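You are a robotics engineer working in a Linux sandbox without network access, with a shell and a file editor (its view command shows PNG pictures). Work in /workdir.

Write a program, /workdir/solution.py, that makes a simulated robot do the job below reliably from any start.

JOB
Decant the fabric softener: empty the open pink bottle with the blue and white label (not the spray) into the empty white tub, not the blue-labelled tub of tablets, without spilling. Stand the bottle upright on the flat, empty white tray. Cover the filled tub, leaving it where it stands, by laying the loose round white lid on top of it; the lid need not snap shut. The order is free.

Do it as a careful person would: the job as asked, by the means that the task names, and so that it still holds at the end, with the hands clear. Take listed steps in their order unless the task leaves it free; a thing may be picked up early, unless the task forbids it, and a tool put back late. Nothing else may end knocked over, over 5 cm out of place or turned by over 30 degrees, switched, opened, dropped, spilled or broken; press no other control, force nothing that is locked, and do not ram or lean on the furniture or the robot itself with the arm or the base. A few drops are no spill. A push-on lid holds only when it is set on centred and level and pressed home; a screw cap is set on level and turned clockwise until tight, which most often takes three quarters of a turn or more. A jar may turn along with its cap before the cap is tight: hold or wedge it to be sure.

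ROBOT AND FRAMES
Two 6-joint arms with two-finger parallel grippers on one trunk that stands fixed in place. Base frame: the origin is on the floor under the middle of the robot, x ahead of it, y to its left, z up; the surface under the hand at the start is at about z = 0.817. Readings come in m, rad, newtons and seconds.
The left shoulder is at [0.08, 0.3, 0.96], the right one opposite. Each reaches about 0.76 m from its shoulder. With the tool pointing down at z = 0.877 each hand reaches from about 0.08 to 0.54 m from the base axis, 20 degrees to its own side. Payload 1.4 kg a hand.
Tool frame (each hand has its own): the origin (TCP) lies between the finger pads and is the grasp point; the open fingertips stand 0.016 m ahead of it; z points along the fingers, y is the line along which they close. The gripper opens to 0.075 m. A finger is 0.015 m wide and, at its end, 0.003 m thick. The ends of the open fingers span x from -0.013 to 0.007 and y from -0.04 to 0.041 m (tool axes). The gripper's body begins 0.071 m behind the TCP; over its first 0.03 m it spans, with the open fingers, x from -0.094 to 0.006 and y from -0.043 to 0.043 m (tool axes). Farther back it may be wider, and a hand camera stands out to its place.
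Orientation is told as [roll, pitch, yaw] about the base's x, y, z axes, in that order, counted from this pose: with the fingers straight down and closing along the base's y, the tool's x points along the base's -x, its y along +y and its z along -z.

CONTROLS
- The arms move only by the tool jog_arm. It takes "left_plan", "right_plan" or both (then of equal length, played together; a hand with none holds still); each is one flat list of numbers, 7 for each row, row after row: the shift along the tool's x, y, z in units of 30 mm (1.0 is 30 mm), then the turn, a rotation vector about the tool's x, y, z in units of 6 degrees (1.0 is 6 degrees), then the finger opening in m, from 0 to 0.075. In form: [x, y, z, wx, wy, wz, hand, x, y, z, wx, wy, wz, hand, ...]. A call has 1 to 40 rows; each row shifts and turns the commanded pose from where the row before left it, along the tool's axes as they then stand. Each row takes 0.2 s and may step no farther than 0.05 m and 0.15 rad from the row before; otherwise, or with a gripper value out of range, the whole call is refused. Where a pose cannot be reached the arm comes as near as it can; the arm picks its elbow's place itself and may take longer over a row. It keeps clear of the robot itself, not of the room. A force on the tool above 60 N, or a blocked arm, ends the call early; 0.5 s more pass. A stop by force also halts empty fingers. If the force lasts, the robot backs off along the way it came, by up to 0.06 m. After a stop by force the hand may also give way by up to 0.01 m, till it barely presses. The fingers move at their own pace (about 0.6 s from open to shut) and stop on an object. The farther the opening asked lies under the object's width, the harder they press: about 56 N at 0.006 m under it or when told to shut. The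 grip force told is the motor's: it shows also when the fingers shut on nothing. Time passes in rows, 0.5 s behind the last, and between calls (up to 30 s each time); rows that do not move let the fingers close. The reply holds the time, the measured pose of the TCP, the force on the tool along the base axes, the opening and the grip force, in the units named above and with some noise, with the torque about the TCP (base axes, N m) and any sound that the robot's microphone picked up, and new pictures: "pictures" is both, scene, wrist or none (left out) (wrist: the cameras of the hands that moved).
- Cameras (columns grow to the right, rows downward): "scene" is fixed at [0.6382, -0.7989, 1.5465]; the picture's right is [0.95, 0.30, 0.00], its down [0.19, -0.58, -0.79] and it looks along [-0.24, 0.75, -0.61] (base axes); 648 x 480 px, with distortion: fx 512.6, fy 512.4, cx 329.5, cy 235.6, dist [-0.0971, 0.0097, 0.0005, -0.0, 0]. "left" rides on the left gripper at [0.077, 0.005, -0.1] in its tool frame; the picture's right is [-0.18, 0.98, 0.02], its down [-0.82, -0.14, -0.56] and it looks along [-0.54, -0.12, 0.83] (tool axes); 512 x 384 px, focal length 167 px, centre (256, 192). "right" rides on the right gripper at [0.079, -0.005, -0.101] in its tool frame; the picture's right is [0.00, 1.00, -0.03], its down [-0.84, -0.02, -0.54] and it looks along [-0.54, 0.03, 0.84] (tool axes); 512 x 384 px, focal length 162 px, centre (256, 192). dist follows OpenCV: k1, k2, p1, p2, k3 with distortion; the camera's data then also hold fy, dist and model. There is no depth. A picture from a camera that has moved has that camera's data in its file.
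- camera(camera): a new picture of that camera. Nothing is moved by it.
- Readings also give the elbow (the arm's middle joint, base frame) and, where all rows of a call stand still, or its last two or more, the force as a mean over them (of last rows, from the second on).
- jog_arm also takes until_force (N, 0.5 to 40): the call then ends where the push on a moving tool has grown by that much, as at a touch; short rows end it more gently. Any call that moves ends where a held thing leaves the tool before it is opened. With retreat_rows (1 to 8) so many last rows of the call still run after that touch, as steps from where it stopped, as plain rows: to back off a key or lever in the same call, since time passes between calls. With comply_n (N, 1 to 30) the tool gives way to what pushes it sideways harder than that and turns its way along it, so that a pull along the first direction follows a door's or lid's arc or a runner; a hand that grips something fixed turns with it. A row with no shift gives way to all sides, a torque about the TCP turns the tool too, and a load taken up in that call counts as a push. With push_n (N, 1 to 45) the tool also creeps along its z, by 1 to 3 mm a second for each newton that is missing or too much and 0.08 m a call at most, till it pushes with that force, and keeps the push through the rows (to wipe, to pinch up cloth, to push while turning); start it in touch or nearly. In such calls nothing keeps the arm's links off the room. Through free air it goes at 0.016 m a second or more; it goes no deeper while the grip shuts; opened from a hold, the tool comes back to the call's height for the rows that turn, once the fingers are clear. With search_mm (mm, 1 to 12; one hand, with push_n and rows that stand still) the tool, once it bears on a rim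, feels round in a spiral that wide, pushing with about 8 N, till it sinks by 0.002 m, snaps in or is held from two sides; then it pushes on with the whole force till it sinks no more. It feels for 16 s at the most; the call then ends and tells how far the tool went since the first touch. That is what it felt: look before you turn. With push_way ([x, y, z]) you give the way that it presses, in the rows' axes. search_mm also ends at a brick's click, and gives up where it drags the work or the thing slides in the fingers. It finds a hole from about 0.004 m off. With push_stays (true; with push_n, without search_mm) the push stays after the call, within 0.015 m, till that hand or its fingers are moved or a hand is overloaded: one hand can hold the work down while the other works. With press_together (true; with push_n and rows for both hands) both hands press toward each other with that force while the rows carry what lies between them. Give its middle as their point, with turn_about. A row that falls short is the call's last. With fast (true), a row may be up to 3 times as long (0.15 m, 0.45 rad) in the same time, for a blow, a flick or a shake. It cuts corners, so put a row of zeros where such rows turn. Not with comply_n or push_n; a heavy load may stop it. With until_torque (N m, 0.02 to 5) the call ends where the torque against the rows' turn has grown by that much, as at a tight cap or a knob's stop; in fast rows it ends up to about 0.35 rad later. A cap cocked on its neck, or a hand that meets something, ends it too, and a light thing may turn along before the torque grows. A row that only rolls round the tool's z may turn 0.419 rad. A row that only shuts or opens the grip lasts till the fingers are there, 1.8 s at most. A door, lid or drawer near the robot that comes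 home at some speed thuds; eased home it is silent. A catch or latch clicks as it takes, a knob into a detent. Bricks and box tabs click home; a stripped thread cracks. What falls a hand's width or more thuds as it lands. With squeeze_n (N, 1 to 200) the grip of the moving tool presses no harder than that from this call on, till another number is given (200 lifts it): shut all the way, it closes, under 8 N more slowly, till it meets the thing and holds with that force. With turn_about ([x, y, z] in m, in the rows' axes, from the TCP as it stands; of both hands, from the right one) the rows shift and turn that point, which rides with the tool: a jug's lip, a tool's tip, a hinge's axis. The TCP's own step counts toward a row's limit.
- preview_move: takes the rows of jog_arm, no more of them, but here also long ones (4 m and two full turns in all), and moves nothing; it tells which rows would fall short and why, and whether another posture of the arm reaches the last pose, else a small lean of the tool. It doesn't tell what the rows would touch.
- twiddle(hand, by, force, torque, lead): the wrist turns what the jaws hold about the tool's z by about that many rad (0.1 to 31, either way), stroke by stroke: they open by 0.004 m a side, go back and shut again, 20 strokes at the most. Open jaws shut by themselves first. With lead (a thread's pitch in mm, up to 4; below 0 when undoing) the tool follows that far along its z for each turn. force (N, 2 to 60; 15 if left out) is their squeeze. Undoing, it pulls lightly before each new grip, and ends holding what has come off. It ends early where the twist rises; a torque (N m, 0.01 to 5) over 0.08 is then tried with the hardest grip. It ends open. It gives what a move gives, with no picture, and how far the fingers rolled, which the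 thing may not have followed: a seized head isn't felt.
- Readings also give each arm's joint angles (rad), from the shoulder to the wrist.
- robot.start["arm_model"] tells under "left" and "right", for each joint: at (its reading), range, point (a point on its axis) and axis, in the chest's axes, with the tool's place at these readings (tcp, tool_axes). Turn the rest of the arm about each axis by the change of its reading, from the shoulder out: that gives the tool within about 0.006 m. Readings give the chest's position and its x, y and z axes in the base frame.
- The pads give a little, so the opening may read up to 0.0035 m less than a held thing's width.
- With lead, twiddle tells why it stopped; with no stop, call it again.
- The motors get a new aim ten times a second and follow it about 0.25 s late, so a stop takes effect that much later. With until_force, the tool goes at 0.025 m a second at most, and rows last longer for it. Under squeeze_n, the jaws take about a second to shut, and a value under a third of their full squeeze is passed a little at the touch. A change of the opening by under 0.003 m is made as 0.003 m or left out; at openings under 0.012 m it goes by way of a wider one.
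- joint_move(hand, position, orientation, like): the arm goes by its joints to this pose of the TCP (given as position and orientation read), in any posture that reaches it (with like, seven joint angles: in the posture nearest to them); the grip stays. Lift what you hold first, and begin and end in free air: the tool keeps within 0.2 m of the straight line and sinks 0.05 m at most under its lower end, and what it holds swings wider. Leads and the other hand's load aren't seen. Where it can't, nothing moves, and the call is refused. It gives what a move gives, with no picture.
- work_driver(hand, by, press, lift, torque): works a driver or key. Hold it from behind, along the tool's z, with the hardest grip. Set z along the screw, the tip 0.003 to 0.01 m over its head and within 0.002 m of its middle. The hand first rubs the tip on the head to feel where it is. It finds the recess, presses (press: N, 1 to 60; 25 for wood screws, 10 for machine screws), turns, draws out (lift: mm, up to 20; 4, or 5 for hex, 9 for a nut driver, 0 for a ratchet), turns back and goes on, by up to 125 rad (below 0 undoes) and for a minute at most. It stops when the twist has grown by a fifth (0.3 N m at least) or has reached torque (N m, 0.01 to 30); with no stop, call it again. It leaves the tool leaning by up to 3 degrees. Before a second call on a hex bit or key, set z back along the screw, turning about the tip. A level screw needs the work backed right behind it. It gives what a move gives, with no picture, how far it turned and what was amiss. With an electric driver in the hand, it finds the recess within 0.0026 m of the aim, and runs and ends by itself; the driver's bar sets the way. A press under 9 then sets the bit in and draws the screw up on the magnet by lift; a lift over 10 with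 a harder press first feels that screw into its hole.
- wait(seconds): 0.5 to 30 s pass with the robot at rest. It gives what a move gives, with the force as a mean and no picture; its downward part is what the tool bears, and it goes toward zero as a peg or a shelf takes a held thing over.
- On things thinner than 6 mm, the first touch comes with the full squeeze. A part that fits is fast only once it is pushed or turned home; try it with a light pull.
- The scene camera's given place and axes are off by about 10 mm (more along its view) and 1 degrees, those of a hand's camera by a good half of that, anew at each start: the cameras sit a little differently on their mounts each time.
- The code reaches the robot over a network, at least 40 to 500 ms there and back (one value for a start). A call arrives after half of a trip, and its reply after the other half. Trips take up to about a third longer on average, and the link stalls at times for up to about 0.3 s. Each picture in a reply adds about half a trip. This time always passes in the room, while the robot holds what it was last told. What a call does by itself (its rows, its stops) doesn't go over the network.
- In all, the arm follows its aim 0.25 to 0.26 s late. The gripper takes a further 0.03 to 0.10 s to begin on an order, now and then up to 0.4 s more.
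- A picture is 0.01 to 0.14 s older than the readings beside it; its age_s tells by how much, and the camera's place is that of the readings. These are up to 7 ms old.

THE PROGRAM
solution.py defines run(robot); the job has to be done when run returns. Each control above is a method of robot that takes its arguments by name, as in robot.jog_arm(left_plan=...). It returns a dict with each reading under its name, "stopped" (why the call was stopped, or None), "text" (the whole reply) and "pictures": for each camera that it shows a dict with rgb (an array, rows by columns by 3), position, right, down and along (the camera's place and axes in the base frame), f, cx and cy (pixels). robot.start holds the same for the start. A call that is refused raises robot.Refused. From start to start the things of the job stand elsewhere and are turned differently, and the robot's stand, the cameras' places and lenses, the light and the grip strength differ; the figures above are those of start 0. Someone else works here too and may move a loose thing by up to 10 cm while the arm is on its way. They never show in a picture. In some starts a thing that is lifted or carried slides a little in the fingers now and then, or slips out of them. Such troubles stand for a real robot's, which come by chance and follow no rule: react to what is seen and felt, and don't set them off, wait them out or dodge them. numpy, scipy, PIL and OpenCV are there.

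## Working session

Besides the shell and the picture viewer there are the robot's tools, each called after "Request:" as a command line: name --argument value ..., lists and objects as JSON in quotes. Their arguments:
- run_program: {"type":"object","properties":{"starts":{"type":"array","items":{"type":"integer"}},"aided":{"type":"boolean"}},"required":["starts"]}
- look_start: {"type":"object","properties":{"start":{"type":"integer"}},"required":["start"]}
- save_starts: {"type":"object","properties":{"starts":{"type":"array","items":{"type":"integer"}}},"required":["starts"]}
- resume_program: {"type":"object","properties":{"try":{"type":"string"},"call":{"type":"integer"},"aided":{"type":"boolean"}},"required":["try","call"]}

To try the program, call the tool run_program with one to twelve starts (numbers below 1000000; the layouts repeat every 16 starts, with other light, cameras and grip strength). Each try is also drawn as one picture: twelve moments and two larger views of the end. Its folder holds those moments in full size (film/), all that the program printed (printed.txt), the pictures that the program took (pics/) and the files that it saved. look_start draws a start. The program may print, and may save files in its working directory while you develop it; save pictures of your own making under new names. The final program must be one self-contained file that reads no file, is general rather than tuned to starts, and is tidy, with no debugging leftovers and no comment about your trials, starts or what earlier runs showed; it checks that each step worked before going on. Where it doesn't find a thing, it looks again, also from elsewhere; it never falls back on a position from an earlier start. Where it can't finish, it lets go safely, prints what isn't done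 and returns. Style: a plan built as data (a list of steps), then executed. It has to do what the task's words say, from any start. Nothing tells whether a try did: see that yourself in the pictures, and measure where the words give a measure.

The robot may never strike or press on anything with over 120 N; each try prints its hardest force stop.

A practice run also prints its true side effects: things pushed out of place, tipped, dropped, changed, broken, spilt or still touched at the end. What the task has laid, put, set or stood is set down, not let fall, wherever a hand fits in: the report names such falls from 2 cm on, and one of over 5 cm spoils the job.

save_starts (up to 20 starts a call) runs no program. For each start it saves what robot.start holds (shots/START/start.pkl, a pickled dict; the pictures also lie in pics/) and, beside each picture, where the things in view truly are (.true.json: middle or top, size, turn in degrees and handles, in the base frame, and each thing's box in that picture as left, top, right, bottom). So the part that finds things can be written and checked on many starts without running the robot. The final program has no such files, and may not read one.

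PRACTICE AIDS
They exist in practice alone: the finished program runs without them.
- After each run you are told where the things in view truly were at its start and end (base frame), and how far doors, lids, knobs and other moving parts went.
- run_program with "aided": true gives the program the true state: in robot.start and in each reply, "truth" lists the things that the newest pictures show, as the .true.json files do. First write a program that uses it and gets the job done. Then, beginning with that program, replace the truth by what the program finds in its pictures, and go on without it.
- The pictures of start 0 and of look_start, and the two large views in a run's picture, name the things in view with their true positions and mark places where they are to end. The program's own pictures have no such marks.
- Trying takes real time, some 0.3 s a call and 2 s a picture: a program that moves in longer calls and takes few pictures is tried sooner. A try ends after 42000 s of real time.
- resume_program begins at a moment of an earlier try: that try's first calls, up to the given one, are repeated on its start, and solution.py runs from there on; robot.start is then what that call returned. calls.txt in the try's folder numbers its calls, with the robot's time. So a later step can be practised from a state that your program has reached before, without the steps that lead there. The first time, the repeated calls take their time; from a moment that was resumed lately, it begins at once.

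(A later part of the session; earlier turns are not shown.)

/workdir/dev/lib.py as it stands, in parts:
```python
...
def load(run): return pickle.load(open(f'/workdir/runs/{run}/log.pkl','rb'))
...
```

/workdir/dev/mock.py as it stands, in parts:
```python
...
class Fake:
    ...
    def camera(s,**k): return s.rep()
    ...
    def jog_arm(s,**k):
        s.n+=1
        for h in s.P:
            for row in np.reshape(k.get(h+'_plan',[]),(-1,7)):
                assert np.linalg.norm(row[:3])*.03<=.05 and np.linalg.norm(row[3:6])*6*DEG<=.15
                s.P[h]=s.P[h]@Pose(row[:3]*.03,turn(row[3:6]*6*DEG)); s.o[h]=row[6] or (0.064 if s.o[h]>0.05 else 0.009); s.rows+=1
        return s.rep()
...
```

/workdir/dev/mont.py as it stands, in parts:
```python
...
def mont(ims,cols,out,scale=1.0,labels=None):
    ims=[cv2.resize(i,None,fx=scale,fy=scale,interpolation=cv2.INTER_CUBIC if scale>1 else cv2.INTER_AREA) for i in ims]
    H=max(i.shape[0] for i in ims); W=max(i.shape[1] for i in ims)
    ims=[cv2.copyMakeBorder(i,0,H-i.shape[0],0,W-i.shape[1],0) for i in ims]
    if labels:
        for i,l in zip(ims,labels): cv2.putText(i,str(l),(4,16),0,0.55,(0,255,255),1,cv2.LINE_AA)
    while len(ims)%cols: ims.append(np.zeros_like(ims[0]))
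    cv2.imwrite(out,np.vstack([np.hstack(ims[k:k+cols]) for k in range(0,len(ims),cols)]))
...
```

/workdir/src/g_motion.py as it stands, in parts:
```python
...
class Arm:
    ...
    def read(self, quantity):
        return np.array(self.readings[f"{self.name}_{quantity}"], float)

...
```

```bash
cd /workdir && cat dev/fault.py dev/spy.py dev/build.sh dev/ed.py dev/mont.py; ls runs/017_start128 ; wc runs/017_start128/trace.txt runs/017_start129/trace.txt; cat runs/017_start128/printed.txt | cut -c1-200 | head -40
```

```text
# ======== development: injected faults
import os as _os, re as _re
_m=_re.search(r'start(\d+)',_os.getcwd()); _K=int(_m[1])%4 if _m else -1
_done=set()
def _once(k): return k not in _done and not _done.add(k)
def _shift(b,t,d): b.stand(t,b.pose(t).shifted([*d,0]),0.001); _S.p('FAULT shift',t.name,d)
_hw=holds_well; _bad=[None]
def holds_well(arm):
    if _bad[0] is not None and _bad[0] is arm.taken_from: return False
    b=_S.bench
    if (_K==1 and arm.held is BOTTLE and b.pose(BOTTLE).tilt()>80*DEG and _once('hb')) or (_K==2 and arm.held is LID and gap(b.place(LID),b.place(TUB))<0.03 and _once('hl')):
        _bad[0]=arm.taken_from; _S.p('FAULT hold'); return False
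    return _hw(arm)
_rl=release_lid
def release_lid(b,arm,way,h):
    if h and _K in (0,1):
        d=(0.008,0.022)[_K]*heading(way+0.5*_K); arm.move(arm.tool().shifted(0.005*UP*_K),0.005); arm.settle(arm.tool().shifted(d)); _S.p('FAULT lid off')
    _rl(b,arm,way,h)
def _pre(i,f):
    def g(b):
        if _K==0 and _once(i):
            if i==2: _shift(b,BOTTLE,(-0.02,0.08))
            if i==3: _shift(b,TUB,(0,0.07))
            if i==4: _shift(b,TRAY,(0.02,-0.08))
            if i==5: _shift(b,LID,(0.0,-0.09))
            if i==7: _shift(b,TUB,(0.03,-0.07))
        if _K==1 and i==5 and _once(i): slide_lid(b,np.array([0.07,-0.03,0])); clear_hands(b); _S.p('FAULT lid pushed')
        if (_K==2 and i==7 and not _once(i)) or (_K==3 and i==3): raise Setback('FAULT')
        return f(b)
    return g
_W2={s.action:_pre(i,s.action) for i,s in enumerate(PLAN)}; PLAN=[Step(s.aim,_W2[s.action],s.check,_W2[s.again_from]) for s in PLAN]
if _K>1: MOST_SETBACKS=2


# ======== development tracing
import pickle as _pk, time as _tm, traceback as _tb, functools as _ft
_NM={'bottle':'pink softener bottle','tub':'soap paste tub','tray':'enamel soap tray','lid':'lid'}
class _Spy:
    def __init__(s,r): s.r=r; s.start=r.start; s.Refused=r.Refused; s.log=[('start',{},r.start,None)]; s.T={}; s.bench=None; s.out=open('trace.txt','w'); s.t=0; s.see(r.start)
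    def see(s,r):
        for x in r.get('truth') or []: s.T[x['name']]=x
        s.t=r.get('time',s.t)
    def __getattr__(s,n):
        def f(**k):
            b=s.bench; r=getattr(s.r,n)(**k); s.see(r); s.log.append((n,k,r,None))
            for l in r['text'].split('\n'):
                if n!='camera' and l and not l.startswith(('left','right','chest','time')): s.p('   !!',l[:160])
            return r
        return f
    def p(s,*a): print('%3d %5.1f'%(len(s.log)-1,s.t),*a,file=s.out,flush=True)
    def err(s,th):
        b=s.bench
        if th not in b.standing and not b.holder(th): return ''
        P=b.pose(th); c=P.apply([th.height/2*UP])[0]; t=s.T.get(_NM[th.name])
        return '%s tilt %.1f'%(np.round(c,3),P.tilt()/DEG)+(' err %s ttilt %s'%(np.round((c-t['centre'])*1000),t.get('tilt')) if t else '')
_S=None
def _wrap(o,n,post):
    f=o[n] if isinstance(o,dict) else getattr(o,n)
    @_ft.wraps(f)
    def g(*a,**k):
        r=f(*a,**k); post(r,*a); return r
    o.__setitem__(n,g) if isinstance(o,dict) else setattr(o,n,g)
_N=[]; _F=[]
def _note(r,b,th,v,f): _N.append('%s%.2f/%.1f%s'%(v.arm.name[0] if v.arm else 's',f.support,f.shown,'' if r else 'X')); _F.append((v.index,v.arm.name if v.arm else 'scene',th.name,v.pose.place,v.pose.axes,f.pose.place,f.pose.axes,f.support,r))
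def _pop(): x=' '.join(dict.fromkeys(_N)); _N.clear(); return x
_wrap(Bench,'note',_note)
_wrap(Bench,'view',lambda r,b,*a:(setattr(r,'index',len(_S.log)-1),setattr(_S,'bench',b)))
_wrap(Bench,'locate',lambda r,b,th,*a:_S.p('locate',th.name,r,_pop(),_S.err(th)))
_wrap(Bench,'check_hold',lambda r,b,arm,*a:_S.p('hold',r,_pop(),_S.err(arm.held),'tcp in thing',np.round(arm.hold().inverse().place*1000),np.round(arm.hold().axes[:,2],2),'op',arm.read('opening')))
_wrap(Arm,'settle',lambda r,arm,*a:_S.p('settle',arm.name,'%.1f'%(r*1000),'w %.1f'%arm.felt_weight(),'room %.2f'%joint_room(arm.joints())))
_wrap(Arm,'fingers',lambda r,arm,*a:_S.p('fingers',arm.name,r,np.round(arm.tool().place,3),'az %.0f pitch %.0f'%(bearing(arm.tool().axes[:,2])/DEG,-np.arcsin(arm.tool().axes[2,2])/DEG),arm.read('grip_force')))
_wrap(Arm,'bear',lambda r,arm,*a:_S.p('bear',a,np.round(arm.tool().place,3),arm.held and _S.err(arm.held)))
_wrap(Bench,'pink_in_tub',lambda r,b,v:_S.p('pink',v.arm and v.arm.name,'%.2f'%r,'lightened %.1f'%(np.mean(b.bottle_weights[:8])-np.mean(b.bottle_weights[-3:]))))
_wrap(Bench,'lean',lambda r,b,*a:_S.p('lean',np.round(r/DEG,1)))
_wrap(Setback,'__init__',lambda r,e,*a:_S.p('SETBACK',*a))
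def _step(f):
    def g(b):
        _S.p('>>',f.__name__); r=f(b)
        if r is not None: _S.p('<<',f.__name__,r)
        return r
    return g
_W={s.action:_step(s.action) for s in PLAN}; PLAN=[Step(s.aim,_W[s.action],_step(s.check),_W[s.again_from]) for s in PLAN]; RECOVERY=[_step(f) for f in RECOVERY]
_run=run
def run(robot):
    global _S
    _S=_Spy(robot); t0=_tm.process_time()
    try: _run(_S)
    except Exception: _S.p(_tb.format_exc()); print(_tb.format_exc()[-600:])
    finally:
        _S.p('cpu',round(_tm.process_time()-t0)); _pk.dump(_S.log,open('log.pkl','wb')); _pk.dump(_F,open('fits.pkl','wb'))
#!/bin/sh
# ./build.sh [extra dev files...]  (no args: final program)
cd /workdir; cat src/*.py > solution.py; for f in "$@"; do cat dev/$f >> solution.py; done; python3 -c "exec(open('/workdir/solution.py').read())"
def sub(f,a,b,n=1):
    f='/workdir/src/'+f; s=open(f).read(); assert s.count(a)>=1,(f,a); assert n!=1 or s.count(a)==1,(f,a,s.count(a)); open(f,'w').write(s.replace(a,b))
def block(f,a,b,new):
    f='/workdir/src/'+f; s=open(f).read(); i=s.index(a); j=s.index(b,i+1) if b else len(s); open(f,'w').write(s[:i]+new+s[j:])
import cv2,numpy as np,sys,pickle
def mont(ims,cols,out,scale=1.0,labels=None):
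    ims=[cv2.resize(i,None,fx=scale,fy=scale,interpolation=cv2.INTER_CUBIC if scale>1 else cv2.INTER_AREA) for i in ims]
    H=max(i.shape[0] for i in ims); W=max(i.shape[1] for i in ims)
    ims=[cv2.copyMakeBorder(i,0,H-i.shape[0],0,W-i.shape[1],0) for i in ims]
    if labels:
        for i,l in zip(ims,labels): cv2.putText(i,str(l),(4,16),0,0.55,(0,255,255),1,cv2.LINE_AA)
    while len(ims)%cols: ims.append(np.zeros_like(ims[0]))
    cv2.imwrite(out,np.vstack([np.hstack(ims[k:k+cols]) for k in range(0,len(ims),cols)]))
if __name__=='__main__':
    run,cols,scale=sys.argv[1],int(sys.argv[2]),float(sys.argv[3])
    L=pickle.load(open(run+'/log.pkl','rb'))
    ims=[L[int(a[:-1])][2]['pictures'][{'s':'scene','l':'left','r':'right'}[a[-1]]]['rgb'][:,:,::-1] for a in sys.argv[4:]]
    mont(ims,cols,'/workdir/v/m.png',scale,[a+' '+str(L[int(a[:-1])][0]) for a in sys.argv[4:]])
calls.txt
film
film.png
fits.pkl
log.pkl
pics
printed.txt
solution.py
trace.txt
  346  4265 22523 runs/017_start128/trace.txt
  708  9287 48867 runs/017_start129/trace.txt
 1054 13552 71390 total
Setback: the bottle has been moved
Setback: the tub has been moved
Setback: the tray has been moved
Setback: the lid has been moved
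Setback: the tub has been moved
Not done: lay the lid on the tub; centre the lid; bring the hands clear
```

```bash
cd /workdir && n=$(grep -n "FAULT lid off" runs/017_start128/trace.txt | head -1 | cut -d: -f1); sed -n "$((n-10)),$((n+60))p" runs/017_start128/trace.txt | cut -c1-170
```

```text
206 272.0 >> lay_lid
209 278.0 locate tub True s0.79/1.0 l0.81/1.0 [ 0.511 -0.072  0.864] tilt 0.0 err [ 2. -1. -2.] ttilt 0
213 284.4 hold True l0.82/0.7 s0.69/0.9 r0.80/0.5 [ 0.514 -0.07   0.958] tilt 8.6 err [1. 1. 0.] ttilt 8 tcp in thing [-58.   3.   5.] [-0.03  1.    0.02] op 0.0087
213 284.4 locate tub True r0.75/0.9 s0.80/0.8 l0.76/0.8 [ 0.511 -0.071  0.864] tilt 0.0 err [ 2. -0. -2.] ttilt 0
214 289.3 settle right 0.7 w 0.2 room 0.38
217 289.3 hold True l0.89/0.8 s0.65/0.9 r0.83/0.6X r0.83/0.6 [ 0.511 -0.071  0.935] tilt 7.8 err [-4.  0. -0.] ttilt 8 tcp in thing [-53.   2.   5.] [-0.01  1.    0.02] o
217 289.3 locate tub True r0.74/0.7 l0.79/0.7 s0.70/0.7 [ 0.511 -0.071  0.864] tilt 0.0 err [ 2. -0. -2.] ttilt 0
218 293.6 settle right 1.2 w 1.5 room 0.33
219 294.7 settle right 0.7 w 0.4 room 0.31
221 297.0 settle right 1.8 w 0.5 room 0.33
221 297.0 FAULT lid off
222 298.5 fingers right 0.0147 [ 0.47  -0.089  0.932] az 59 pitch 5 0.1
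224 306.8 >> lid_on_tub
227 306.8 locate lid False  [ 0.52  -0.069  0.914] tilt 0.0 err [55. 29. -3.] ttilt 4
227 306.8 << lid_on_tub False
227 306.8 >> secure_loads
228 309.9 >> withdraw
228 309.9 >> survey
233 315.5 locate bottle True s0.73/1.0 l0.70/0.9 r0.81/1.0 [0.618 0.239 0.913] tilt 0.0 err [ 2.  0. -2.] ttilt 0
233 315.5 locate tub True r0.71/1.0X r0.71/1.0 l0.63/0.9 [ 0.463 -0.099  0.864] tilt 0.0 err [ 2.  2. -2.] ttilt 0
233 315.5 locate lid False  [ 0.52  -0.069  0.914] tilt 0.0 err [55. 29. -3.] ttilt 4
233 315.5 locate tray True s0.88/0.8 l0.83/0.8 r0.83/0.8 [0.618 0.24  0.823] tilt 0.0 err [ 3.  0. -2.] ttilt 0
238 325.6 locate lid False  [ 0.52  -0.069  0.914] tilt 0.0 err [55. 29. -3.] ttilt 4
243 332.2 locate lid False  [ 0.52  -0.069  0.914] tilt 0.0 err [55. 29. -3.] ttilt 4
243 332.2 >> draw_lid_out
243 332.2 >> lid_at_hand
243 332.2 << lid_at_hand True
243 332.2 >> take_lid
243 332.2 >> lid_lifted
243 332.2 << lid_lifted True
243 332.2 >> lay_lid
243 332.2 >> lid_on_tub
246 332.2 locate lid False  [ 0.52  -0.069  0.914] tilt 0.0 err [55. 29. -3.] ttilt 4
246 332.2 << lid_on_tub False
246 332.2 >> secure_loads
247 336.8 >> withdraw
247 336.8 >> survey
252 340.3 locate bottle True s0.73/1.0 l0.70/0.8 r0.81/1.0 [0.618 0.239 0.913] tilt 0.0 err [ 2.  0. -2.] ttilt 0
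252 340.3 locate tub True r0.71/1.0 l0.63/0.9 [ 0.463 -0.1    0.864] tilt 0.0 err [ 2.  1. -2.] ttilt 0
252 340.3 locate lid False  [ 0.52  -0.069  0.914] tilt 0.0 err [55. 29. -3.] ttilt 4
252 340.3 locate tray True s0.86/0.8 l0.83/0.8 r0.83/0.8 [0.618 0.24  0.823] tilt 0.0 err [ 3.  0. -2.] ttilt 0
257 350.4 locate lid False  [ 0.52  -0.069  0.914] tilt 0.0 err [55. 29. -3.] ttilt 4
262 357.3 locate lid False  [ 0.52  -0.069  0.914] tilt 0.0 err [55. 29. -3.] ttilt 4
262 357.3 >> draw_lid_out
262 357.3 >> lid_at_hand
262 357.3 << lid_at_hand True
262 357.3 >> take_lid
262 357.3 >> lid_lifted
262 357.3 << lid_lifted True
262 357.3 >> lay_lid
262 357.3 >> lid_on_tub
265 357.3 locate lid False  [ 0.52  -0.069  0.914] tilt 0.0 err [55. 29. -3.] ttilt 4
265 357.3 << lid_on_tub False
265 357.3 >> secure_loads
266 361.9 >> withdraw
266 361.9 >> survey
271 365.4 locate bottle True s0.73/1.0 l0.72/0.8 r0.81/1.0 [0.618 0.239 0.913] tilt 0.0 err [ 2.  0. -2.] ttilt 0
271 365.4 locate tub True r0.69/1.0 l0.63/0.9 [ 0.463 -0.1    0.864] tilt 0.0 err [ 2.  1. -2.] ttilt 0
271 365.4 locate lid False  [ 0.52  -0.069  0.914] tilt 0.0 err [55. 29. -3.] ttilt 4
271 365.4 locate tray True s0.86/0.8 l0.84/0.8 r0.84/0.8 [0.618 0.24  0.823] tilt 0.0 err [ 3.  0. -2.] ttilt 0
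276 376.0 locate lid False  [ 0.52  -0.069  0.914] tilt 0.0 err [55. 29. -3.] ttilt 4
281 382.5 locate lid False  [ 0.52  -0.069  0.914] tilt 0.0 err [55. 29. -3.] ttilt 4
281 382.5 >> draw_lid_out
281 382.5 >> lid_at_hand
281 382.5 << lid_at_hand True
281 382.5 >> take_lid
281 382.5 >> lid_lifted
281 382.5 << lid_lifted True
281 382.5 >> lay_lid
281 382.5 >> lid_on_tub
284 382.5 locate lid False  [ 0.52  -0.069  0.914] tilt 0.0 err [55. 29. -3.] ttilt 4
```

```bash
cd /workdir && cat dev/rd.py | head -30; python3 - <<'E'
import pickle,numpy as np
L=pickle.load(open('runs/017_start128/log.pkl','rb'))
for i in range(213,229):
    n,k,r,_=L[i]
    T={x['name']:x for x in r.get('truth') or []}
    print(i,n,{a:(len(b)//7 if 'plan' in a else b) for a,b in k.items()},r.get('time'),r.get('right_position'),r.get('right_ft_force'),r.get('right_opening'),r.get('right_grip_force'),[(a,T[a]['centre'],T[a].get('tilt')) for a in ('lid','soap paste tub') if a in T])
E
python3 dev/mont.py runs/017_start128 3 1 215l 216s 217r 225l 227s 226r; ls runs/017_start128/film
```

```text
import pickle,sys,numpy as np
run,h,a,b=sys.argv[1],sys.argv[2],int(sys.argv[3]),int(sys.argv[4]); L=pickle.load(open(f'/workdir/runs/{run}/log.pkl','rb'))
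for i in range(a,b):
    n,k,r,_=L[i]
    if n!='camera': print(i,n[:3],len(k.get(h+'_plan',[]))//7,r.get('time'),np.round(r[h+'_position'],3),r[h+'_opening'],r[h+'_grip_force'],r[h+'_ft_force'][2],(r['stopped'] or '')[:18],[l[:60] for l in r['text'].split('\n') if 'sound' in l or 'heard' in l] or '')
213 camera {'camera': 'right'} None None None None None [('lid', [0.513, -0.071, 0.958], 8), ('soap paste tub', [0.509, -0.071, 0.866], 0)]
214 jog_arm {'right_plan': 6} 289.3 [0.4558, -0.0909, 0.9486] [-0.5, -1.4, 1.7] 0.0087 25.7 [('lid', [0.515, -0.071, 0.935], 8), ('soap paste tub', [0.509, -0.071, 0.866], 0)]
215 camera {'camera': 'left'} None None None None None [('lid', [0.515, -0.071, 0.935], 8), ('soap paste tub', [0.509, -0.071, 0.866], 0)]
216 camera {'camera': 'scene'} None None None None None [('lid', [0.515, -0.071, 0.935], 8), ('soap paste tub', [0.509, -0.071, 0.866], 0)]
217 camera {'camera': 'right'} None None None None None [('lid', [0.515, -0.071, 0.935], 8), ('soap paste tub', [0.509, -0.071, 0.866], 0)]
218 jog_arm {'right_plan': 4} 293.6 [0.4593, -0.0897, 0.9349] [-3.5, -0.1, 2.9] 0.0087 25.7 [('lid', [0.518, -0.07, 0.921], 8), ('soap paste tub', [0.509, -0.071, 0.866], 0)]
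219 jog_arm {'right_plan': 2} 294.7 [0.4555, -0.091, 0.9343] [2.1, -0.5, -0.5] 0.0087 25.7 [('lid', [0.514, -0.071, 0.92], 8), ('soap paste tub', [0.509, -0.071, 0.866], 0)]
220 jog_arm {'right_plan': 2} 295.7 [0.4555, -0.091, 0.9343] [1.8, -0.2, -0.8] 0.0087 25.9 [('lid', [0.514, -0.071, 0.92], 8), ('soap paste tub', [0.509, -0.071, 0.866], 0)]
221 jog_arm {'right_plan': 3} 297.0 [0.4632, -0.0887, 0.9358] [-3.1, -1.3, 0.6] 0.0087 25.6 [('lid', [0.522, -0.069, 0.922], 8), ('soap paste tub', [0.509, -0.071, 0.866], 0)]
222 jog_arm {'right_plan': 3} 298.5 [0.4644, -0.0881, 0.9387] [-2.7, -1.1, 2.3] 0.0147 0.1 [('lid', [0.523, -0.069, 0.92], 10), ('soap paste tub', [0.509, -0.071, 0.866], 0)]
223 jog_arm {'right_plan': 17} 302.6 [0.4187, -0.1081, 0.9413] [3.3, 0.7, -2.5] 0.0147 0.1 [('lid', [0.482, -0.085, 0.922], 9), ('soap paste tub', [0.481, -0.085, 0.866], 0)]
224 jog_arm {'right_plan': 18} 306.8 [0.2969, -0.3838, 1.055] [0.6, 1.2, -2.7] 0.0147 0.1 [('lid', [0.465, -0.098, 0.917], 4), ('soap paste tub', [0.461, -0.101, 0.866], 0)]
225 camera {'camera': 'left'} None None None None None [('lid', [0.465, -0.098, 0.917], 4), ('soap paste tub', [0.461, -0.101, 0.866], 0)]
226 camera {'camera': 'right'} None None None None None [('lid', [0.465, -0.098, 0.917], 4), ('soap paste tub', [0.461, -0.101, 0.866], 0)]
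227 camera {'camera': 'scene'} None None None None None [('lid', [0.465, -0.098, 0.917], 4), ('soap paste tub', [0.461, -0.101, 0.866], 0)]
228 wait {'seconds': 0.5} 309.9 [0.297, -0.3838, 1.055] [0.1, 1.3, -3.3] 0.0147 0.0 [('lid', [0.465, -0.098, 0.917], 4), ('soap paste tub', [0.461, -0.101, 0.866], 0)]
00_0s.png
01_83s.png
02_139s.png
03_240s.png
04_307s.png
05_337s.png
06_387s.png
07_420s.png
08_445s.png
09_470s.png
10_486s.png
11_519s.png
```

View /workdir/v/m.png

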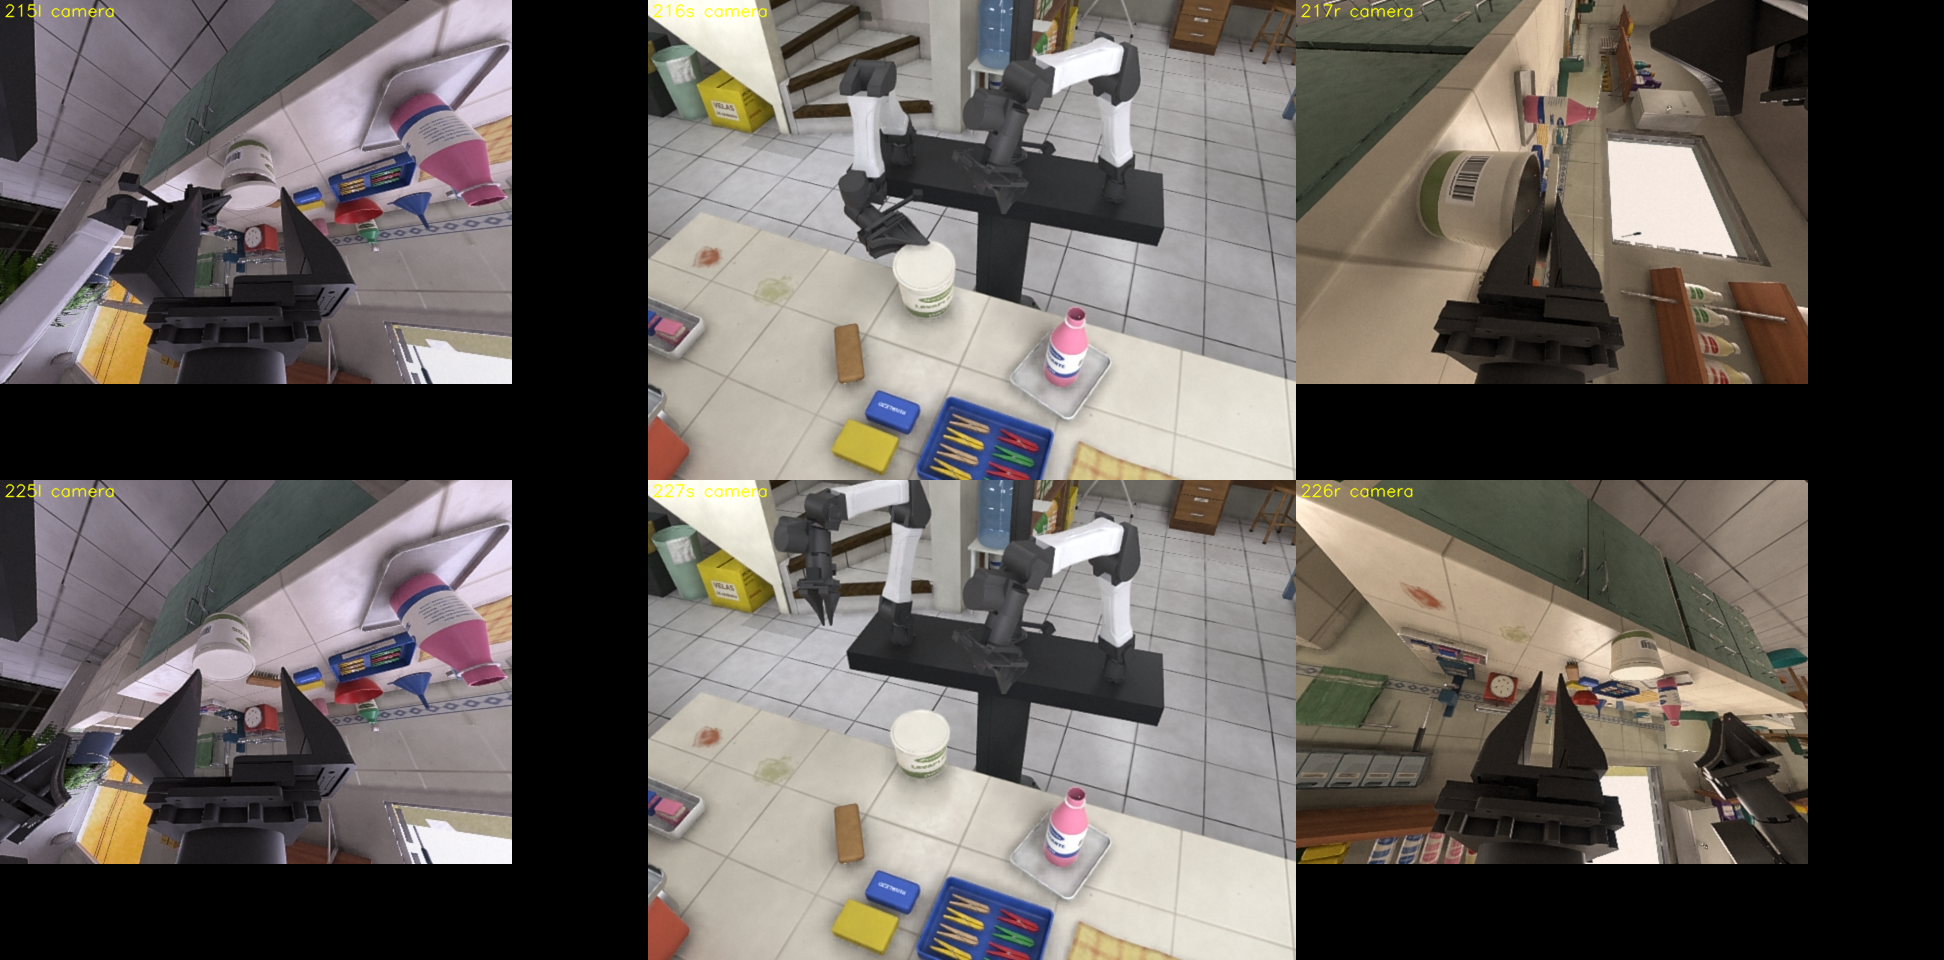

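```bash
cd /workdir && cat > dev/t22.py <<'E'
import pickle,numpy as np,glob,re,sys,os
from scipy.spatial.transform import Rotation as R
pats=sys.argv[1:] or ['01']
for d in sorted(sum((glob.glob(f'runs/{p}*') for p in pats),[])):
    if not os.path.exists(d+'/trace.txt'): continue
    tr=open(d+'/trace.txt').read().split('\n')
    try: L=pickle.load(open(d+'/log.pkl','rb'))
    except Exception: continue
    on=False; hold=''
    for l in tr:
        if '>> lay_lid' in l: on=True
        elif '>>' in l: on=False
        if on and ' hold ' in l: hold=l
        if on and ' fingers ' in l:
            i=int(l.split()[0]); h=l.split()[3]; on=False
            def T(j):
                t={x['name']:x for x in L[j][2].get('truth') or []}; return t
            def P(j): return np.array(L[j][2][h+'_position'])
            if not T(i): continue
            js=[j for j in range(i,min(i+14,len(L))) if L[j][0]=='jog_arm' and h+'_plan' in L[j][1]][:3]
            try:
                lid=[np.array(T(j)['lid']['centre']) for j in js]; tub=[np.array(T(j)['soap paste tub']['centre']) for j in js]
            except KeyError: print(d,'no'); continue
            A=R.from_euler('xyz',L[i][2][h+'_orientation']).as_matrix()*[-1,1,-1]
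            w=P(js[0])-P(js[1]); w[2]=0; w/=np.linalg.norm(w)
            m=re.search(r'err (\[.*?\]).*tcp in thing (\[.*?\]) (\[.*?\]) op (\S+)',hold)
            print(d[5:],h[0],'op',m[4],L[i][2][h+'_opening'],'swerve %4.0f'%np.degrees(np.arcsin(w@A[:,0])),'pitch %2.0f'%-np.degrees(np.arcsin(A[2,2])),'err',m[1],'tcp',m[2],'| lid-tub',[int(round(1000*(a-b)@w)) for a,b in zip(lid,tub)],'tilt',[T(j)['lid']['tilt'] for j in js],'drag',[int(round(1000*(tub[0]-t)@w)) for t in tub[1:]])
E
python3 dev/t22.py
```

```text
010_start1 r op 0.0088 0.0168 swerve  -40 pitch  2 err [ 2.  2. -0.] tcp [-69.  -1.   5.] | lid-tub [4, 0, 0] tilt [7, 0, 0] drag [1, 1]
010_start13 r op 0.0083 0.0173 swerve  -35 pitch  5 err [1. 0. 2.] tcp [-58.  -3.   4.] | lid-tub [7, 0, 0] tilt [10, 0, 0] drag [2, 2]
010_start2 r op 0.009 0.017 swerve  -41 pitch  6 err [1. 1. 0.] tcp [-67.   2.   5.] | lid-tub [3, 4, 4] tilt [7, 5, 5] drag [0, 0]
010_start3 r op 0.0092 0.017 swerve  -39 pitch  5 err [ 3.  2. -1.] tcp [-67. -12.   5.] | lid-tub [3, 1, 1] tilt [8, 3, 3] drag [0, 0]
011_start10 r op 0.0082 0.0173 swerve  -36 pitch  3 err [ 7. -1. -2.] tcp [-60.   8.   4.] | lid-tub [3, 0, 0] tilt [9, 0, 0] drag [1, 1]
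011_start11 r op 0.0088 0.0169 swerve  -44 pitch  8 err [ 2.  0. -0.] tcp [-65.   1.   4.] | lid-tub [3, 0, 0] tilt [9, 0, 0] drag [0, 0]
011_start23 r op 0.0084 0.017 swerve  -45 pitch  2 err [4. 2. 1.] tcp [-61.  -3.   4.] | lid-tub [4, 0, 0] tilt [9, 0, 0] drag [0, 0]
011_start5 r op 0.0078 0.0166 swerve  -28 pitch  2 err [ 6. -1. -0.] tcp [-59.   5.   4.] | lid-tub [6, 0, 0] tilt [8, 0, 0] drag [0, 0]
011_start6 r op 0.0088 0.0164 swerve  -35 pitch  6 err [ 2.  2. -0.] tcp [-60.  -7.   4.] | lid-tub [4, 0, 0] tilt [8, 0, 0] drag [2, 2]
011_start8 r op 0.0087 0.0167 swerve  -40 pitch  6 err [2. 1. 0.] tcp [-66.   1.   4.] | lid-tub [5, 0, 0] tilt [8, 0, 0] drag [0, 0]
011_start9 r op 0.0082 0.0173 swerve  -37 pitch  3 err [3. 2. 1.] tcp [-58.  -4.   5.] | lid-tub [5, 0, 0] tilt [9, 0, 0] drag [0, 0]
014_start100 r op 0.0085 0.0166 swerve  -39 pitch  5 err [ 2. -1. -1.] tcp [-59.  -5.   4.] | lid-tub [7, 0, 0] tilt [8, 0, 0] drag [5, 5]
014_start103 r op 0.0083 0.0172 swerve  -46 pitch  3 err [-1. -2. -0.] tcp [-53.  -1.   5.] | lid-tub [5, 0, 0] tilt [9, 0, 0] drag [0, 0]
014_start109 r op 0.0076 0.0173 swerve  -25 pitch  2 err [2. 1. 1.] tcp [-53.  -8.   5.] | lid-tub [4, -1, -1] tilt [8, 0, 0] drag [0, 0]
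014_start111 r op 0.009 0.0169 swerve  -41 pitch  4 err [ 3.  2. -0.] tcp [-65. -12.   5.] | lid-tub [5, 4, 4] tilt [7, 5, 5] drag [0, 0]
015_start112 r op 0.0086 0.0167 swerve  -39 pitch  4 err [ 4.  2. -1.] tcp [-61.   6.   4.] | lid-tub [4, 6, 6] tilt [9, 5, 5] drag [0, 0]
015_start116 r op 0.0085 0.0173 swerve  -40 pitch  6 err [ 3. -2. -1.] tcp [-57.  -5.   5.] | lid-tub [5, 5, 5] tilt [9, 5, 5] drag [0, 0]
015_start117 r op 0.0078 0.0166 swerve  -29 pitch  2 err [3. 2. 1.] tcp [-58.   1.   4.] | lid-tub [5, 0, 0] tilt [8, 0, 0] drag [0, 0]
015_start118 r op 0.0087 0.0164 swerve  -36 pitch  7 err [ 1. -1.  1.] tcp [-56.  -5.   5.] | lid-tub [6, 0, 0] tilt [8, 0, 0] drag [1, 1]
015_start119 r op 0.0086 0.0163 swerve  -46 pitch  4 err [ 0. -2.  0.] tcp [-57.  -1.   4.] | lid-tub [4, 5, 5] tilt [9, 5, 5] drag [1, 1]
016_start113 r op 0.008 0.015 swerve  -40 pitch -1 err [ 1.  2. -0.] tcp [-53.   4.   5.] | lid-tub [1, 0, 0] tilt [9, 0, 0] drag [1, 1]
016_start120 r op 0.0085 0.0146 swerve  -41 pitch  4 err [ 3. -0. -2.] tcp [-58.   4.   3.] | lid-tub [0, 0, 0] tilt [8, 0, 0] drag [1, 1]
016_start121 r op 0.0082 0.015 swerve  -37 pitch  3 err [2. 1. 0.] tcp [-56.  -4.   5.] | lid-tub [0, 0, 0] tilt [8, 0, 0] drag [0, 0]
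016_start122 r op 0.0086 0.0144 swerve  -35 pitch  5 err [-4. -1.  1.] tcp [-50.   7.   4.] | lid-tub [7, 0, 0] tilt [8, 0, 0] drag [1, 1]
016_start123 r op 0.0085 0.0145 swerve  -42 pitch  6 err [ 2. -0. -0.] tcp [-59.   4.   4.] | lid-tub [2, 0, 0] tilt [8, 0, 0] drag [0, 0]
016_start124 r op 0.0086 0.0144 swerve  -41 pitch  6 err [3. 0. 0.] tcp [-56.   9.   4.] | lid-tub [1, 3, 3] tilt [8, 4, 4] drag [0, 0]
016_start125 r op 0.0082 0.0152 swerve  -33 pitch  5 err [ 2. -1.  1.] tcp [-58.  -2.   4.] | lid-tub [0, 0, 0] tilt [8, 0, 0] drag [10, 10]
016_start126 r op 0.008 0.015 swerve  -41 pitch  2 err [ 3.  1. -1.] tcp [-58.   8.   4.] | lid-tub [2, 0, 0] tilt [9, 0, 0] drag [0, 0]
017_start128 r op 0.0087 0.0147 swerve  -35 pitch  4 err [-4.  0. -0.] tcp [-53.   2.   5.] | lid-tub [14, 1, 5] tilt [10, 9, 4] drag [31, 56]
017_start129 r op 0.0085 0.0144 swerve  -40 pitch  0 err [1. 1. 0.] tcp [-57.   5.   4.] | lid-tub [22, 16, 16] tilt [13, 6, 6] drag [0, 0]
```

```bash
cd /workdir && python3 - <<'E'
import pickle,numpy as np
L=pickle.load(open('runs/017_start128/log.pkl','rb'))
rows=np.reshape(L[223][1]['right_plan'],(-1,7)); print(np.round(rows,3)); 
open('solution.py','w').write('''
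import numpy as np
ROWS=%r
def show(tag,r):
    T={x['name']:x for x in r.get('truth') or []}
    print(tag,r.get('right_position'),r.get('right_opening'),r.get('right_grip_force'),[(T[a]['centre'],T[a].get('tilt'),T[a].get('turn')) for a in ('lid','soap paste tub') if a in T])
def run(robot):
    show('s',robot.start)
    for i,row in enumerate(ROWS):
        show(i,robot.jog_arm(right_plan=row,pictures='both' if i%%4==0 else 'none'))
'''%rows.tolist())
E
sed -n 220,226p runs/017_start128/calls.txt | cut -c1-150
```

```text
[[ 0.07   0.048 -0.109 -0.031  0.002 -0.04   0.015]
 [ 0.027  0.132 -0.081 -0.075  0.004 -0.097  0.015]
 [ 0.033  0.004 -0.08  -0.004  0.002 -0.009  0.015]
 [ 0.058  0.002 -0.077 -0.002  0.002 -0.012  0.015]
 [ 0.069  0.002 -0.093 -0.002  0.002 -0.015  0.015]
 [ 0.082  0.001 -0.108 -0.002  0.002 -0.017  0.015]
 [ 0.089  0.003 -0.12  -0.002  0.002 -0.004  0.015]
 [ 0.095  0.002 -0.126 -0.002  0.002 -0.004  0.015]
 [ 0.094  0.002 -0.126 -0.002  0.002 -0.004  0.015]
 [ 0.09   0.001 -0.119 -0.001  0.001 -0.003  0.015]
 [ 0.08   0.    -0.108 -0.001  0.001 -0.002  0.015]
 [ 0.07  -0.    -0.092 -0.001  0.001 -0.002  0.015]
 [ 0.057 -0.    -0.076 -0.     0.001 -0.002  0.015]
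 [ 0.046 -0.    -0.061 -0.     0.    -0.001  0.015]
 [ 0.037 -0.    -0.049 -0.     0.    -0.001  0.015]
 [ 0.033 -0.    -0.043 -0.     0.    -0.001  0.015]
 [ 0.     0.     0.    -0.    -0.     0.     0.015]]
220 295.7 s jog_arm
221 297.0 s jog_arm
222 298.5 s jog_arm
223 302.6 s jog_arm
224 306.8 s jog_arm
225 307.0 s camera
226 307.3 s camera
```

Request:
resume_program --try "017_start128" --call 222 --aided true

```text
start 128: the program ran to its end; ended at 314 s after 17 calls; force stops 0; side effects: the hand isn't clear of paste tub/cap; picture: runs/018_start128/film.png
truly, at the start (base frame, m): pink softener bottle middle [0.628, 0.057, 0.911], turned 9.0 degrees; soap paste tub middle [0.509, -0.071, 0.866], turned 144.0 degrees; enamel soap tray middle [0.615, 0.24, 0.825], turned 156.0 degrees; lid middle [0.465, -0.332, 0.822], turned 175.0 degrees; scrub brush middle [0.701, -0.168, 0.836], turned -150.0 degrees; jaw of peg tray one middle [0.774, 0.192, 0.826], turned to -0.0 degrees (shut 0.0, open 17.0); red clothes peg middle [0.783, 0.188, 0.826], turned -98.0 degrees; jaw of peg tray two middle [0.766, 0.101, 0.826], turned to -0.0 degrees (shut 0.0, open 17.0); jaw of peg tray three middle [0.804, 0.189, 0.826], turned to -0.0 degrees (shut 0.0, open 17.0); beige clothes peg middle [0.776, 0.099, 0.826], turned -93.0 degrees; green clothes peg middle [0.813, 0.186, 0.826], turned -95.0 degrees; tablet drawer middle [0.698, 0.516, 0.646], slid to 0.0 (shut 0.0, open 0.368); wad of soap ends middle [0.762, -0.559, 0.839], turned -95.0 degrees
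truly, at the end (base frame, m): pink softener bottle middle [0.616, 0.239, 0.915], turned 36.0 degrees; soap paste tub middle [0.508, -0.071, 0.866], turned 144.0 degrees; enamel soap tray middle [0.615, 0.24, 0.825], turned 156.0 degrees; lid middle [0.507, -0.071, 0.917], turned -156.0 degrees; scrub brush middle [0.701, -0.168, 0.836], turned -150.0 degrees; blue soap bar middle [0.789, -0.042, 0.832], turned -94.0 degrees; jaw of peg tray two middle [0.766, 0.101, 0.826], turned to -0.0 degrees (shut 0.0, open 17.0); beige clothes peg middle [0.776, 0.099, 0.826], turned -93.0 degrees; jaw of peg tray four middle [0.797, 0.099, 0.826], turned to -0.0 degrees (shut 0.0, open 17.0)
truly, parts that move: jaw of peg tray one turns from 0 (shut) to 17 (open) degrees: -0 at the start, -0 to -0 on the way, -0 at the end; jaw of peg tray two turns from 0 (shut) to 17 (open) degrees: -0 at the start, -0 to -0 on the way, -0 at the end; jaw of peg tray three turns from 0 (shut) to 17 (open) degrees: -0 at the start, -0 to -0 on the way, -0 at the end; tablet drawer slides from 0 (shut) to 368 (open) mm: 0 at the start, 0 to 0 on the way, 0 at the end; jaw of peg tray four turns from 0 (shut) to 17 (open) degrees: -0 at the start, -0 to -0 on the way, -0 at the end; jaw of peg tray six turns from 0 (shut) to 17 (open) degrees: -0 at the start, -0 to -0 on the way, -0 at the end; jaw of peg tray five turns from 0 (shut) to 17 (open) degrees: -0 at the start, -0 to -0 on the way, -0 at the end; jaw of peg tray seven turns from 0 (shut) to 17 (open) degrees: -0 at the start, -0 to -0 on the way, -0 at the end
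s [0.4643, -0.0883, 0.9386] 0.0147 0.0 [([0.523, -0.069, 0.92], 10, None), ([0.509, -0.071, 0.866], 0, None)]
0 [0.4642, -0.0886, 0.9387] 0.0145 0.0 [([0.523, -0.069, 0.92], 10, None), ([0.509, -0.071, 0.866], 0, None)]
1 [0.4631, -0.0902, 0.9386] 0.0145 0.1 [([0.523, -0.069, 0.92], 9, None), ([0.509, -0.071, 0.866], 0, None)]
2 [0.4617, -0.091, 0.9383] 0.0145 0.1 [([0.523, -0.069, 0.92], 9, None), ([0.509, -0.07, 0.866], 0, None)]
3 [0.4583, -0.0921, 0.9376] 0.0145 0.0 [([0.522, -0.069, 0.92], 8, None), ([0.508, -0.07, 0.866], 0, None)]
4 [0.4541, -0.0936, 0.9368] 0.0147 0.0 [([0.518, -0.071, 0.92], 8, None), ([0.508, -0.07, 0.866], 0, None)]
5 [0.4486, -0.0943, 0.9358] 0.0147 0.1 [([0.512, -0.071, 0.92], 7, None), ([0.508, -0.07, 0.866], 0, None)]
6 [0.4458, -0.0968, 0.9364] 0.0147 0.1 [([0.508, -0.071, 0.92], 7, None), ([0.508, -0.071, 0.866], 0, None)]
7 [0.4413, -0.0983, 0.9377] 0.0147 0.1 [([0.508, -0.071, 0.92], 7, None), ([0.508, -0.071, 0.866], 0, None)]
8 [0.4371, -0.1003, 0.9381] 0.0147 0.0 [([0.508, -0.071, 0.92], 7, None), ([0.508, -0.071, 0.866], 0, None)]
9 [0.4332, -0.1011, 0.9386] 0.0147 0.0 [([0.508, -0.071, 0.92], 7, None), ([0.508, -0.071, 0.866], 0, None)]
10 [0.4298, -0.1022, 0.9395] 0.0147 0.0 [([0.507, -0.071, 0.917], 2, None), ([0.508, -0.071, 0.866], 0, None)]
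11 [0.4267, -0.1032, 0.9395] 0.0147 0.1 [([0.507, -0.071, 0.917], 2, None), ([0.508, -0.071, 0.866], 0, None)]
12 [0.4233, -0.1056, 0.9404] 0.0147 0.1 [([0.507, -0.071, 0.917], 2, None), ([0.508, -0.071, 0.866], 0, None)]
13 [0.4215, -0.1061, 0.9415] 0.0147 0.1 [([0.507, -0.071, 0.917], 2, None), ([0.508, -0.071, 0.866], 0, None)]
14 [0.4188, -0.1068, 0.9408] 0.0147 0.1 [([0.507, -0.071, 0.917], 2, None), ([0.508, -0.071, 0.866], 0, None)]
15 [0.4174, -0.1073, 0.9422] 0.0147 0.1 [([0.507, -0.071, 0.917], 2, None), ([0.508, -0.071, 0.866], 0, None)]
16 [0.4174, -0.1089, 0.9422] 0.0147 0.0 [([0.507, -0.071, 0.917], 2, None), ([0.508, -0.071, 0.866], 0, None)]
```

```bash
cd /workdir && cat > solution.py <<'E'
import numpy as np
def show(tag,r):
    T={x['name']:x for x in r.get('truth') or []}
    print(tag,r.get('right_position'),r.get('right_opening'),r.get('right_grip_force'),[(T[a]['centre'],T[a].get('tilt')) for a in ('lid','soap paste tub') if a in T])
def run(robot):
    show('s',robot.start)
    for c in ('left','right','scene'): robot.camera(camera=c)
    for i in range(6):
        show(i,robot.jog_arm(right_plan=[0.08,0,-0.108,0,0,0,0.015]))
    robot.camera(camera='right')
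E
```

```text
(no output)
```

Request:
resume_program --try "017_start128" --call 223 --aided true

```text
start 128: the program ran to its end; ended at 309 s after 10 calls; force stops 0; side effects: paste tub was pushed out of place; paste tub/cap is still touched; paste tub hangs over the edge; picture: runs/019_start128/film.png
truly, at the start (base frame, m): pink softener bottle middle [0.628, 0.057, 0.911], turned 9.0 degrees; soap paste tub middle [0.509, -0.071, 0.866], turned 144.0 degrees; enamel soap tray middle [0.615, 0.24, 0.825], turned 156.0 degrees; lid middle [0.465, -0.332, 0.822], turned 175.0 degrees; scrub brush middle [0.701, -0.168, 0.836], turned -150.0 degrees; jaw of peg tray one middle [0.774, 0.192, 0.826], turned to -0.0 degrees (shut 0.0, open 17.0); red clothes peg middle [0.783, 0.188, 0.826], turned -98.0 degrees; jaw of peg tray two middle [0.766, 0.101, 0.826], turned to -0.0 degrees (shut 0.0, open 17.0); jaw of peg tray three middle [0.804, 0.189, 0.826], turned to -0.0 degrees (shut 0.0, open 17.0); beige clothes peg middle [0.776, 0.099, 0.826], turned -93.0 degrees; green clothes peg middle [0.813, 0.186, 0.826], turned -95.0 degrees; tablet drawer middle [0.698, 0.516, 0.646], slid to 0.0 (shut 0.0, open 0.368); wad of soap ends middle [0.762, -0.559, 0.839], turned -95.0 degrees
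truly, at the end (base frame, m): pink softener bottle middle [0.616, 0.239, 0.915], turned 36.0 degrees; soap paste tub middle [0.459, -0.096, 0.866], turned 139.0 degrees; enamel soap tray middle [0.615, 0.24, 0.825], turned 156.0 degrees; lid middle [0.46, -0.096, 0.924], turned -161.0 degrees; scrub brush middle [0.701, -0.168, 0.836], turned -150.0 degrees; blue soap bar middle [0.789, -0.042, 0.832], turned -94.0 degrees; jaw of peg tray two middle [0.766, 0.101, 0.826], turned to -0.0 degrees (shut 0.0, open 17.0)
truly, parts that move: jaw of peg tray one turns from 0 (shut) to 17 (open) degrees: -0 at the start, -0 to -0 on the way, -0 at the end; jaw of peg tray two turns from 0 (shut) to 17 (open) degrees: -0 at the start, -0 to -0 on the way, -0 at the end; jaw of peg tray three turns from 0 (shut) to 17 (open) degrees: -0 at the start, -0 to -0 on the way, -0 at the end; tablet drawer slides from 0 (shut) to 368 (open) mm: 0 at the start, 0 to 0 on the way, 0 at the end; jaw of peg tray four turns from 0 (shut) to 17 (open) degrees: -0 at the start, -0 to -0 on the way, -0 at the end; jaw of peg tray six turns from 0 (shut) to 17 (open) degrees: -0 at the start, -0 to -0 on the way, -0 at the end
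s [0.4187, -0.108, 0.9412] 0.0147 0.1 [([0.482, -0.085, 0.922], 9), ([0.481, -0.085, 0.866], 0)]
0 [0.4155, -0.1098, 0.941] 0.0147 0.1 [([0.479, -0.087, 0.922], 9), ([0.478, -0.087, 0.866], 0)]
1 [0.4122, -0.1109, 0.9417] 0.0147 0.2 [([0.476, -0.088, 0.923], 10), ([0.475, -0.088, 0.866], 0)]
2 [0.4083, -0.1134, 0.9427] 0.0147 0.1 [([0.472, -0.09, 0.923], 10), ([0.47, -0.091, 0.866], 0)]
3 [0.4044, -0.1148, 0.9442] 0.0147 0.1 [([0.468, -0.092, 0.924], 11), ([0.466, -0.093, 0.866], 0)]
4 [0.4001, -0.1162, 0.9441] 0.0147 0.0 [([0.464, -0.094, 0.924], 11), ([0.462, -0.094, 0.866], 0)]
5 [0.3967, -0.1179, 0.9434] 0.0147 0.1 [([0.46, -0.096, 0.924], 11), ([0.459, -0.096, 0.866], 0)]
```

```bash
cd /workdir && ls runs/019_start128/pics | tail -12; python3 - <<'E'
import cv2,glob,sys
sys.path.insert(0,'dev'); from mont import mont
r=sorted(glob.glob('runs/019_start128/pics/*right.png'))[-2:]; l=sorted(glob.glob('runs/019_start128/pics/*left.png'))[-1]; s=sorted(glob.glob('runs/019_start128/pics/*scene.png'))[-1]
import numpy as np
def g(i): return (255*(i/255.)**0.6).astype(np.uint8)
ims=[g(cv2.imread(f))[150:300,180:330] for f in r]+[cv2.resize(g(cv2.imread(l))[150:225,190:265],None,fx=2,fy=2,interpolation=cv2.INTER_CUBIC)]
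mont(ims,3,'v/m.png',4)
E
```

```text
259_left.json
259_left.png
260_right.json
260_right.png
261_scene.json
261_scene.png
268_right.json
268_right.png
```

View /workdir/v/m.png

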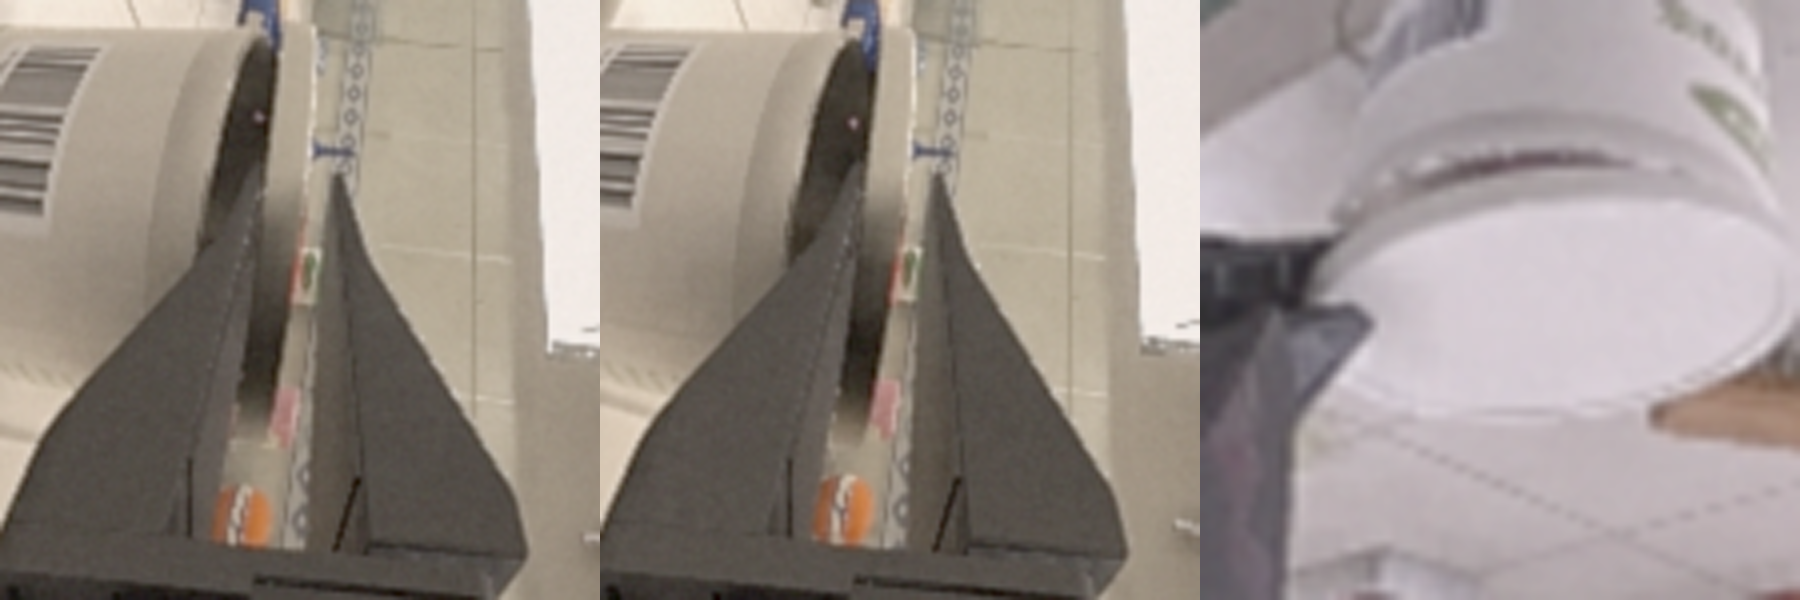

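```bash
cd /workdir && cat > dev/x1.py <<'E'
import numpy as np
from scipy.spatial.transform import Rotation as R
def show(tag,r):
    T={x['name']:x for x in r.get('truth') or []}; p=np.array(r['right_position']); l=np.array(T['lid']['centre']); t=np.array(T['soap paste tub']['centre'])
    print(tag,'lid-tool',np.round((l-p)*1000),'lid-tub',np.round((l-t)*1000),T['lid']['tilt'],'tub',t[0])
def run(robot):
    A=np.eye(3); way=np.array([-0.6,0,0.8]); up=np.array([0,1.,0])
    def go(tag,shift,rot,op,n=1):
        nonlocal A
        rows=[]
        for k in range(n):
            rows+=[*(A.T@shift/n/0.03),*(A.T@rot/n/6),op]; A=R.from_rotvec(np.radians(rot)/n).as_matrix()@A
        show(tag,robot.jog_arm(right_plan=[float(v) for v in rows],turn_about=[0,-op/2,0]))
    Z=np.zeros(3); show('s',robot.start)
    go('open',0.0075*up,Z,0.03,2)
    go('turn',Z,ROT,0.03,8)
    for i in range(5): go(i,-0.005*way,Z,0.03)
E
(cat dev/x1.py; echo "ROT=22*np.array([0.8,0,0.6])") > solution.py
```

```text
(no output)
```

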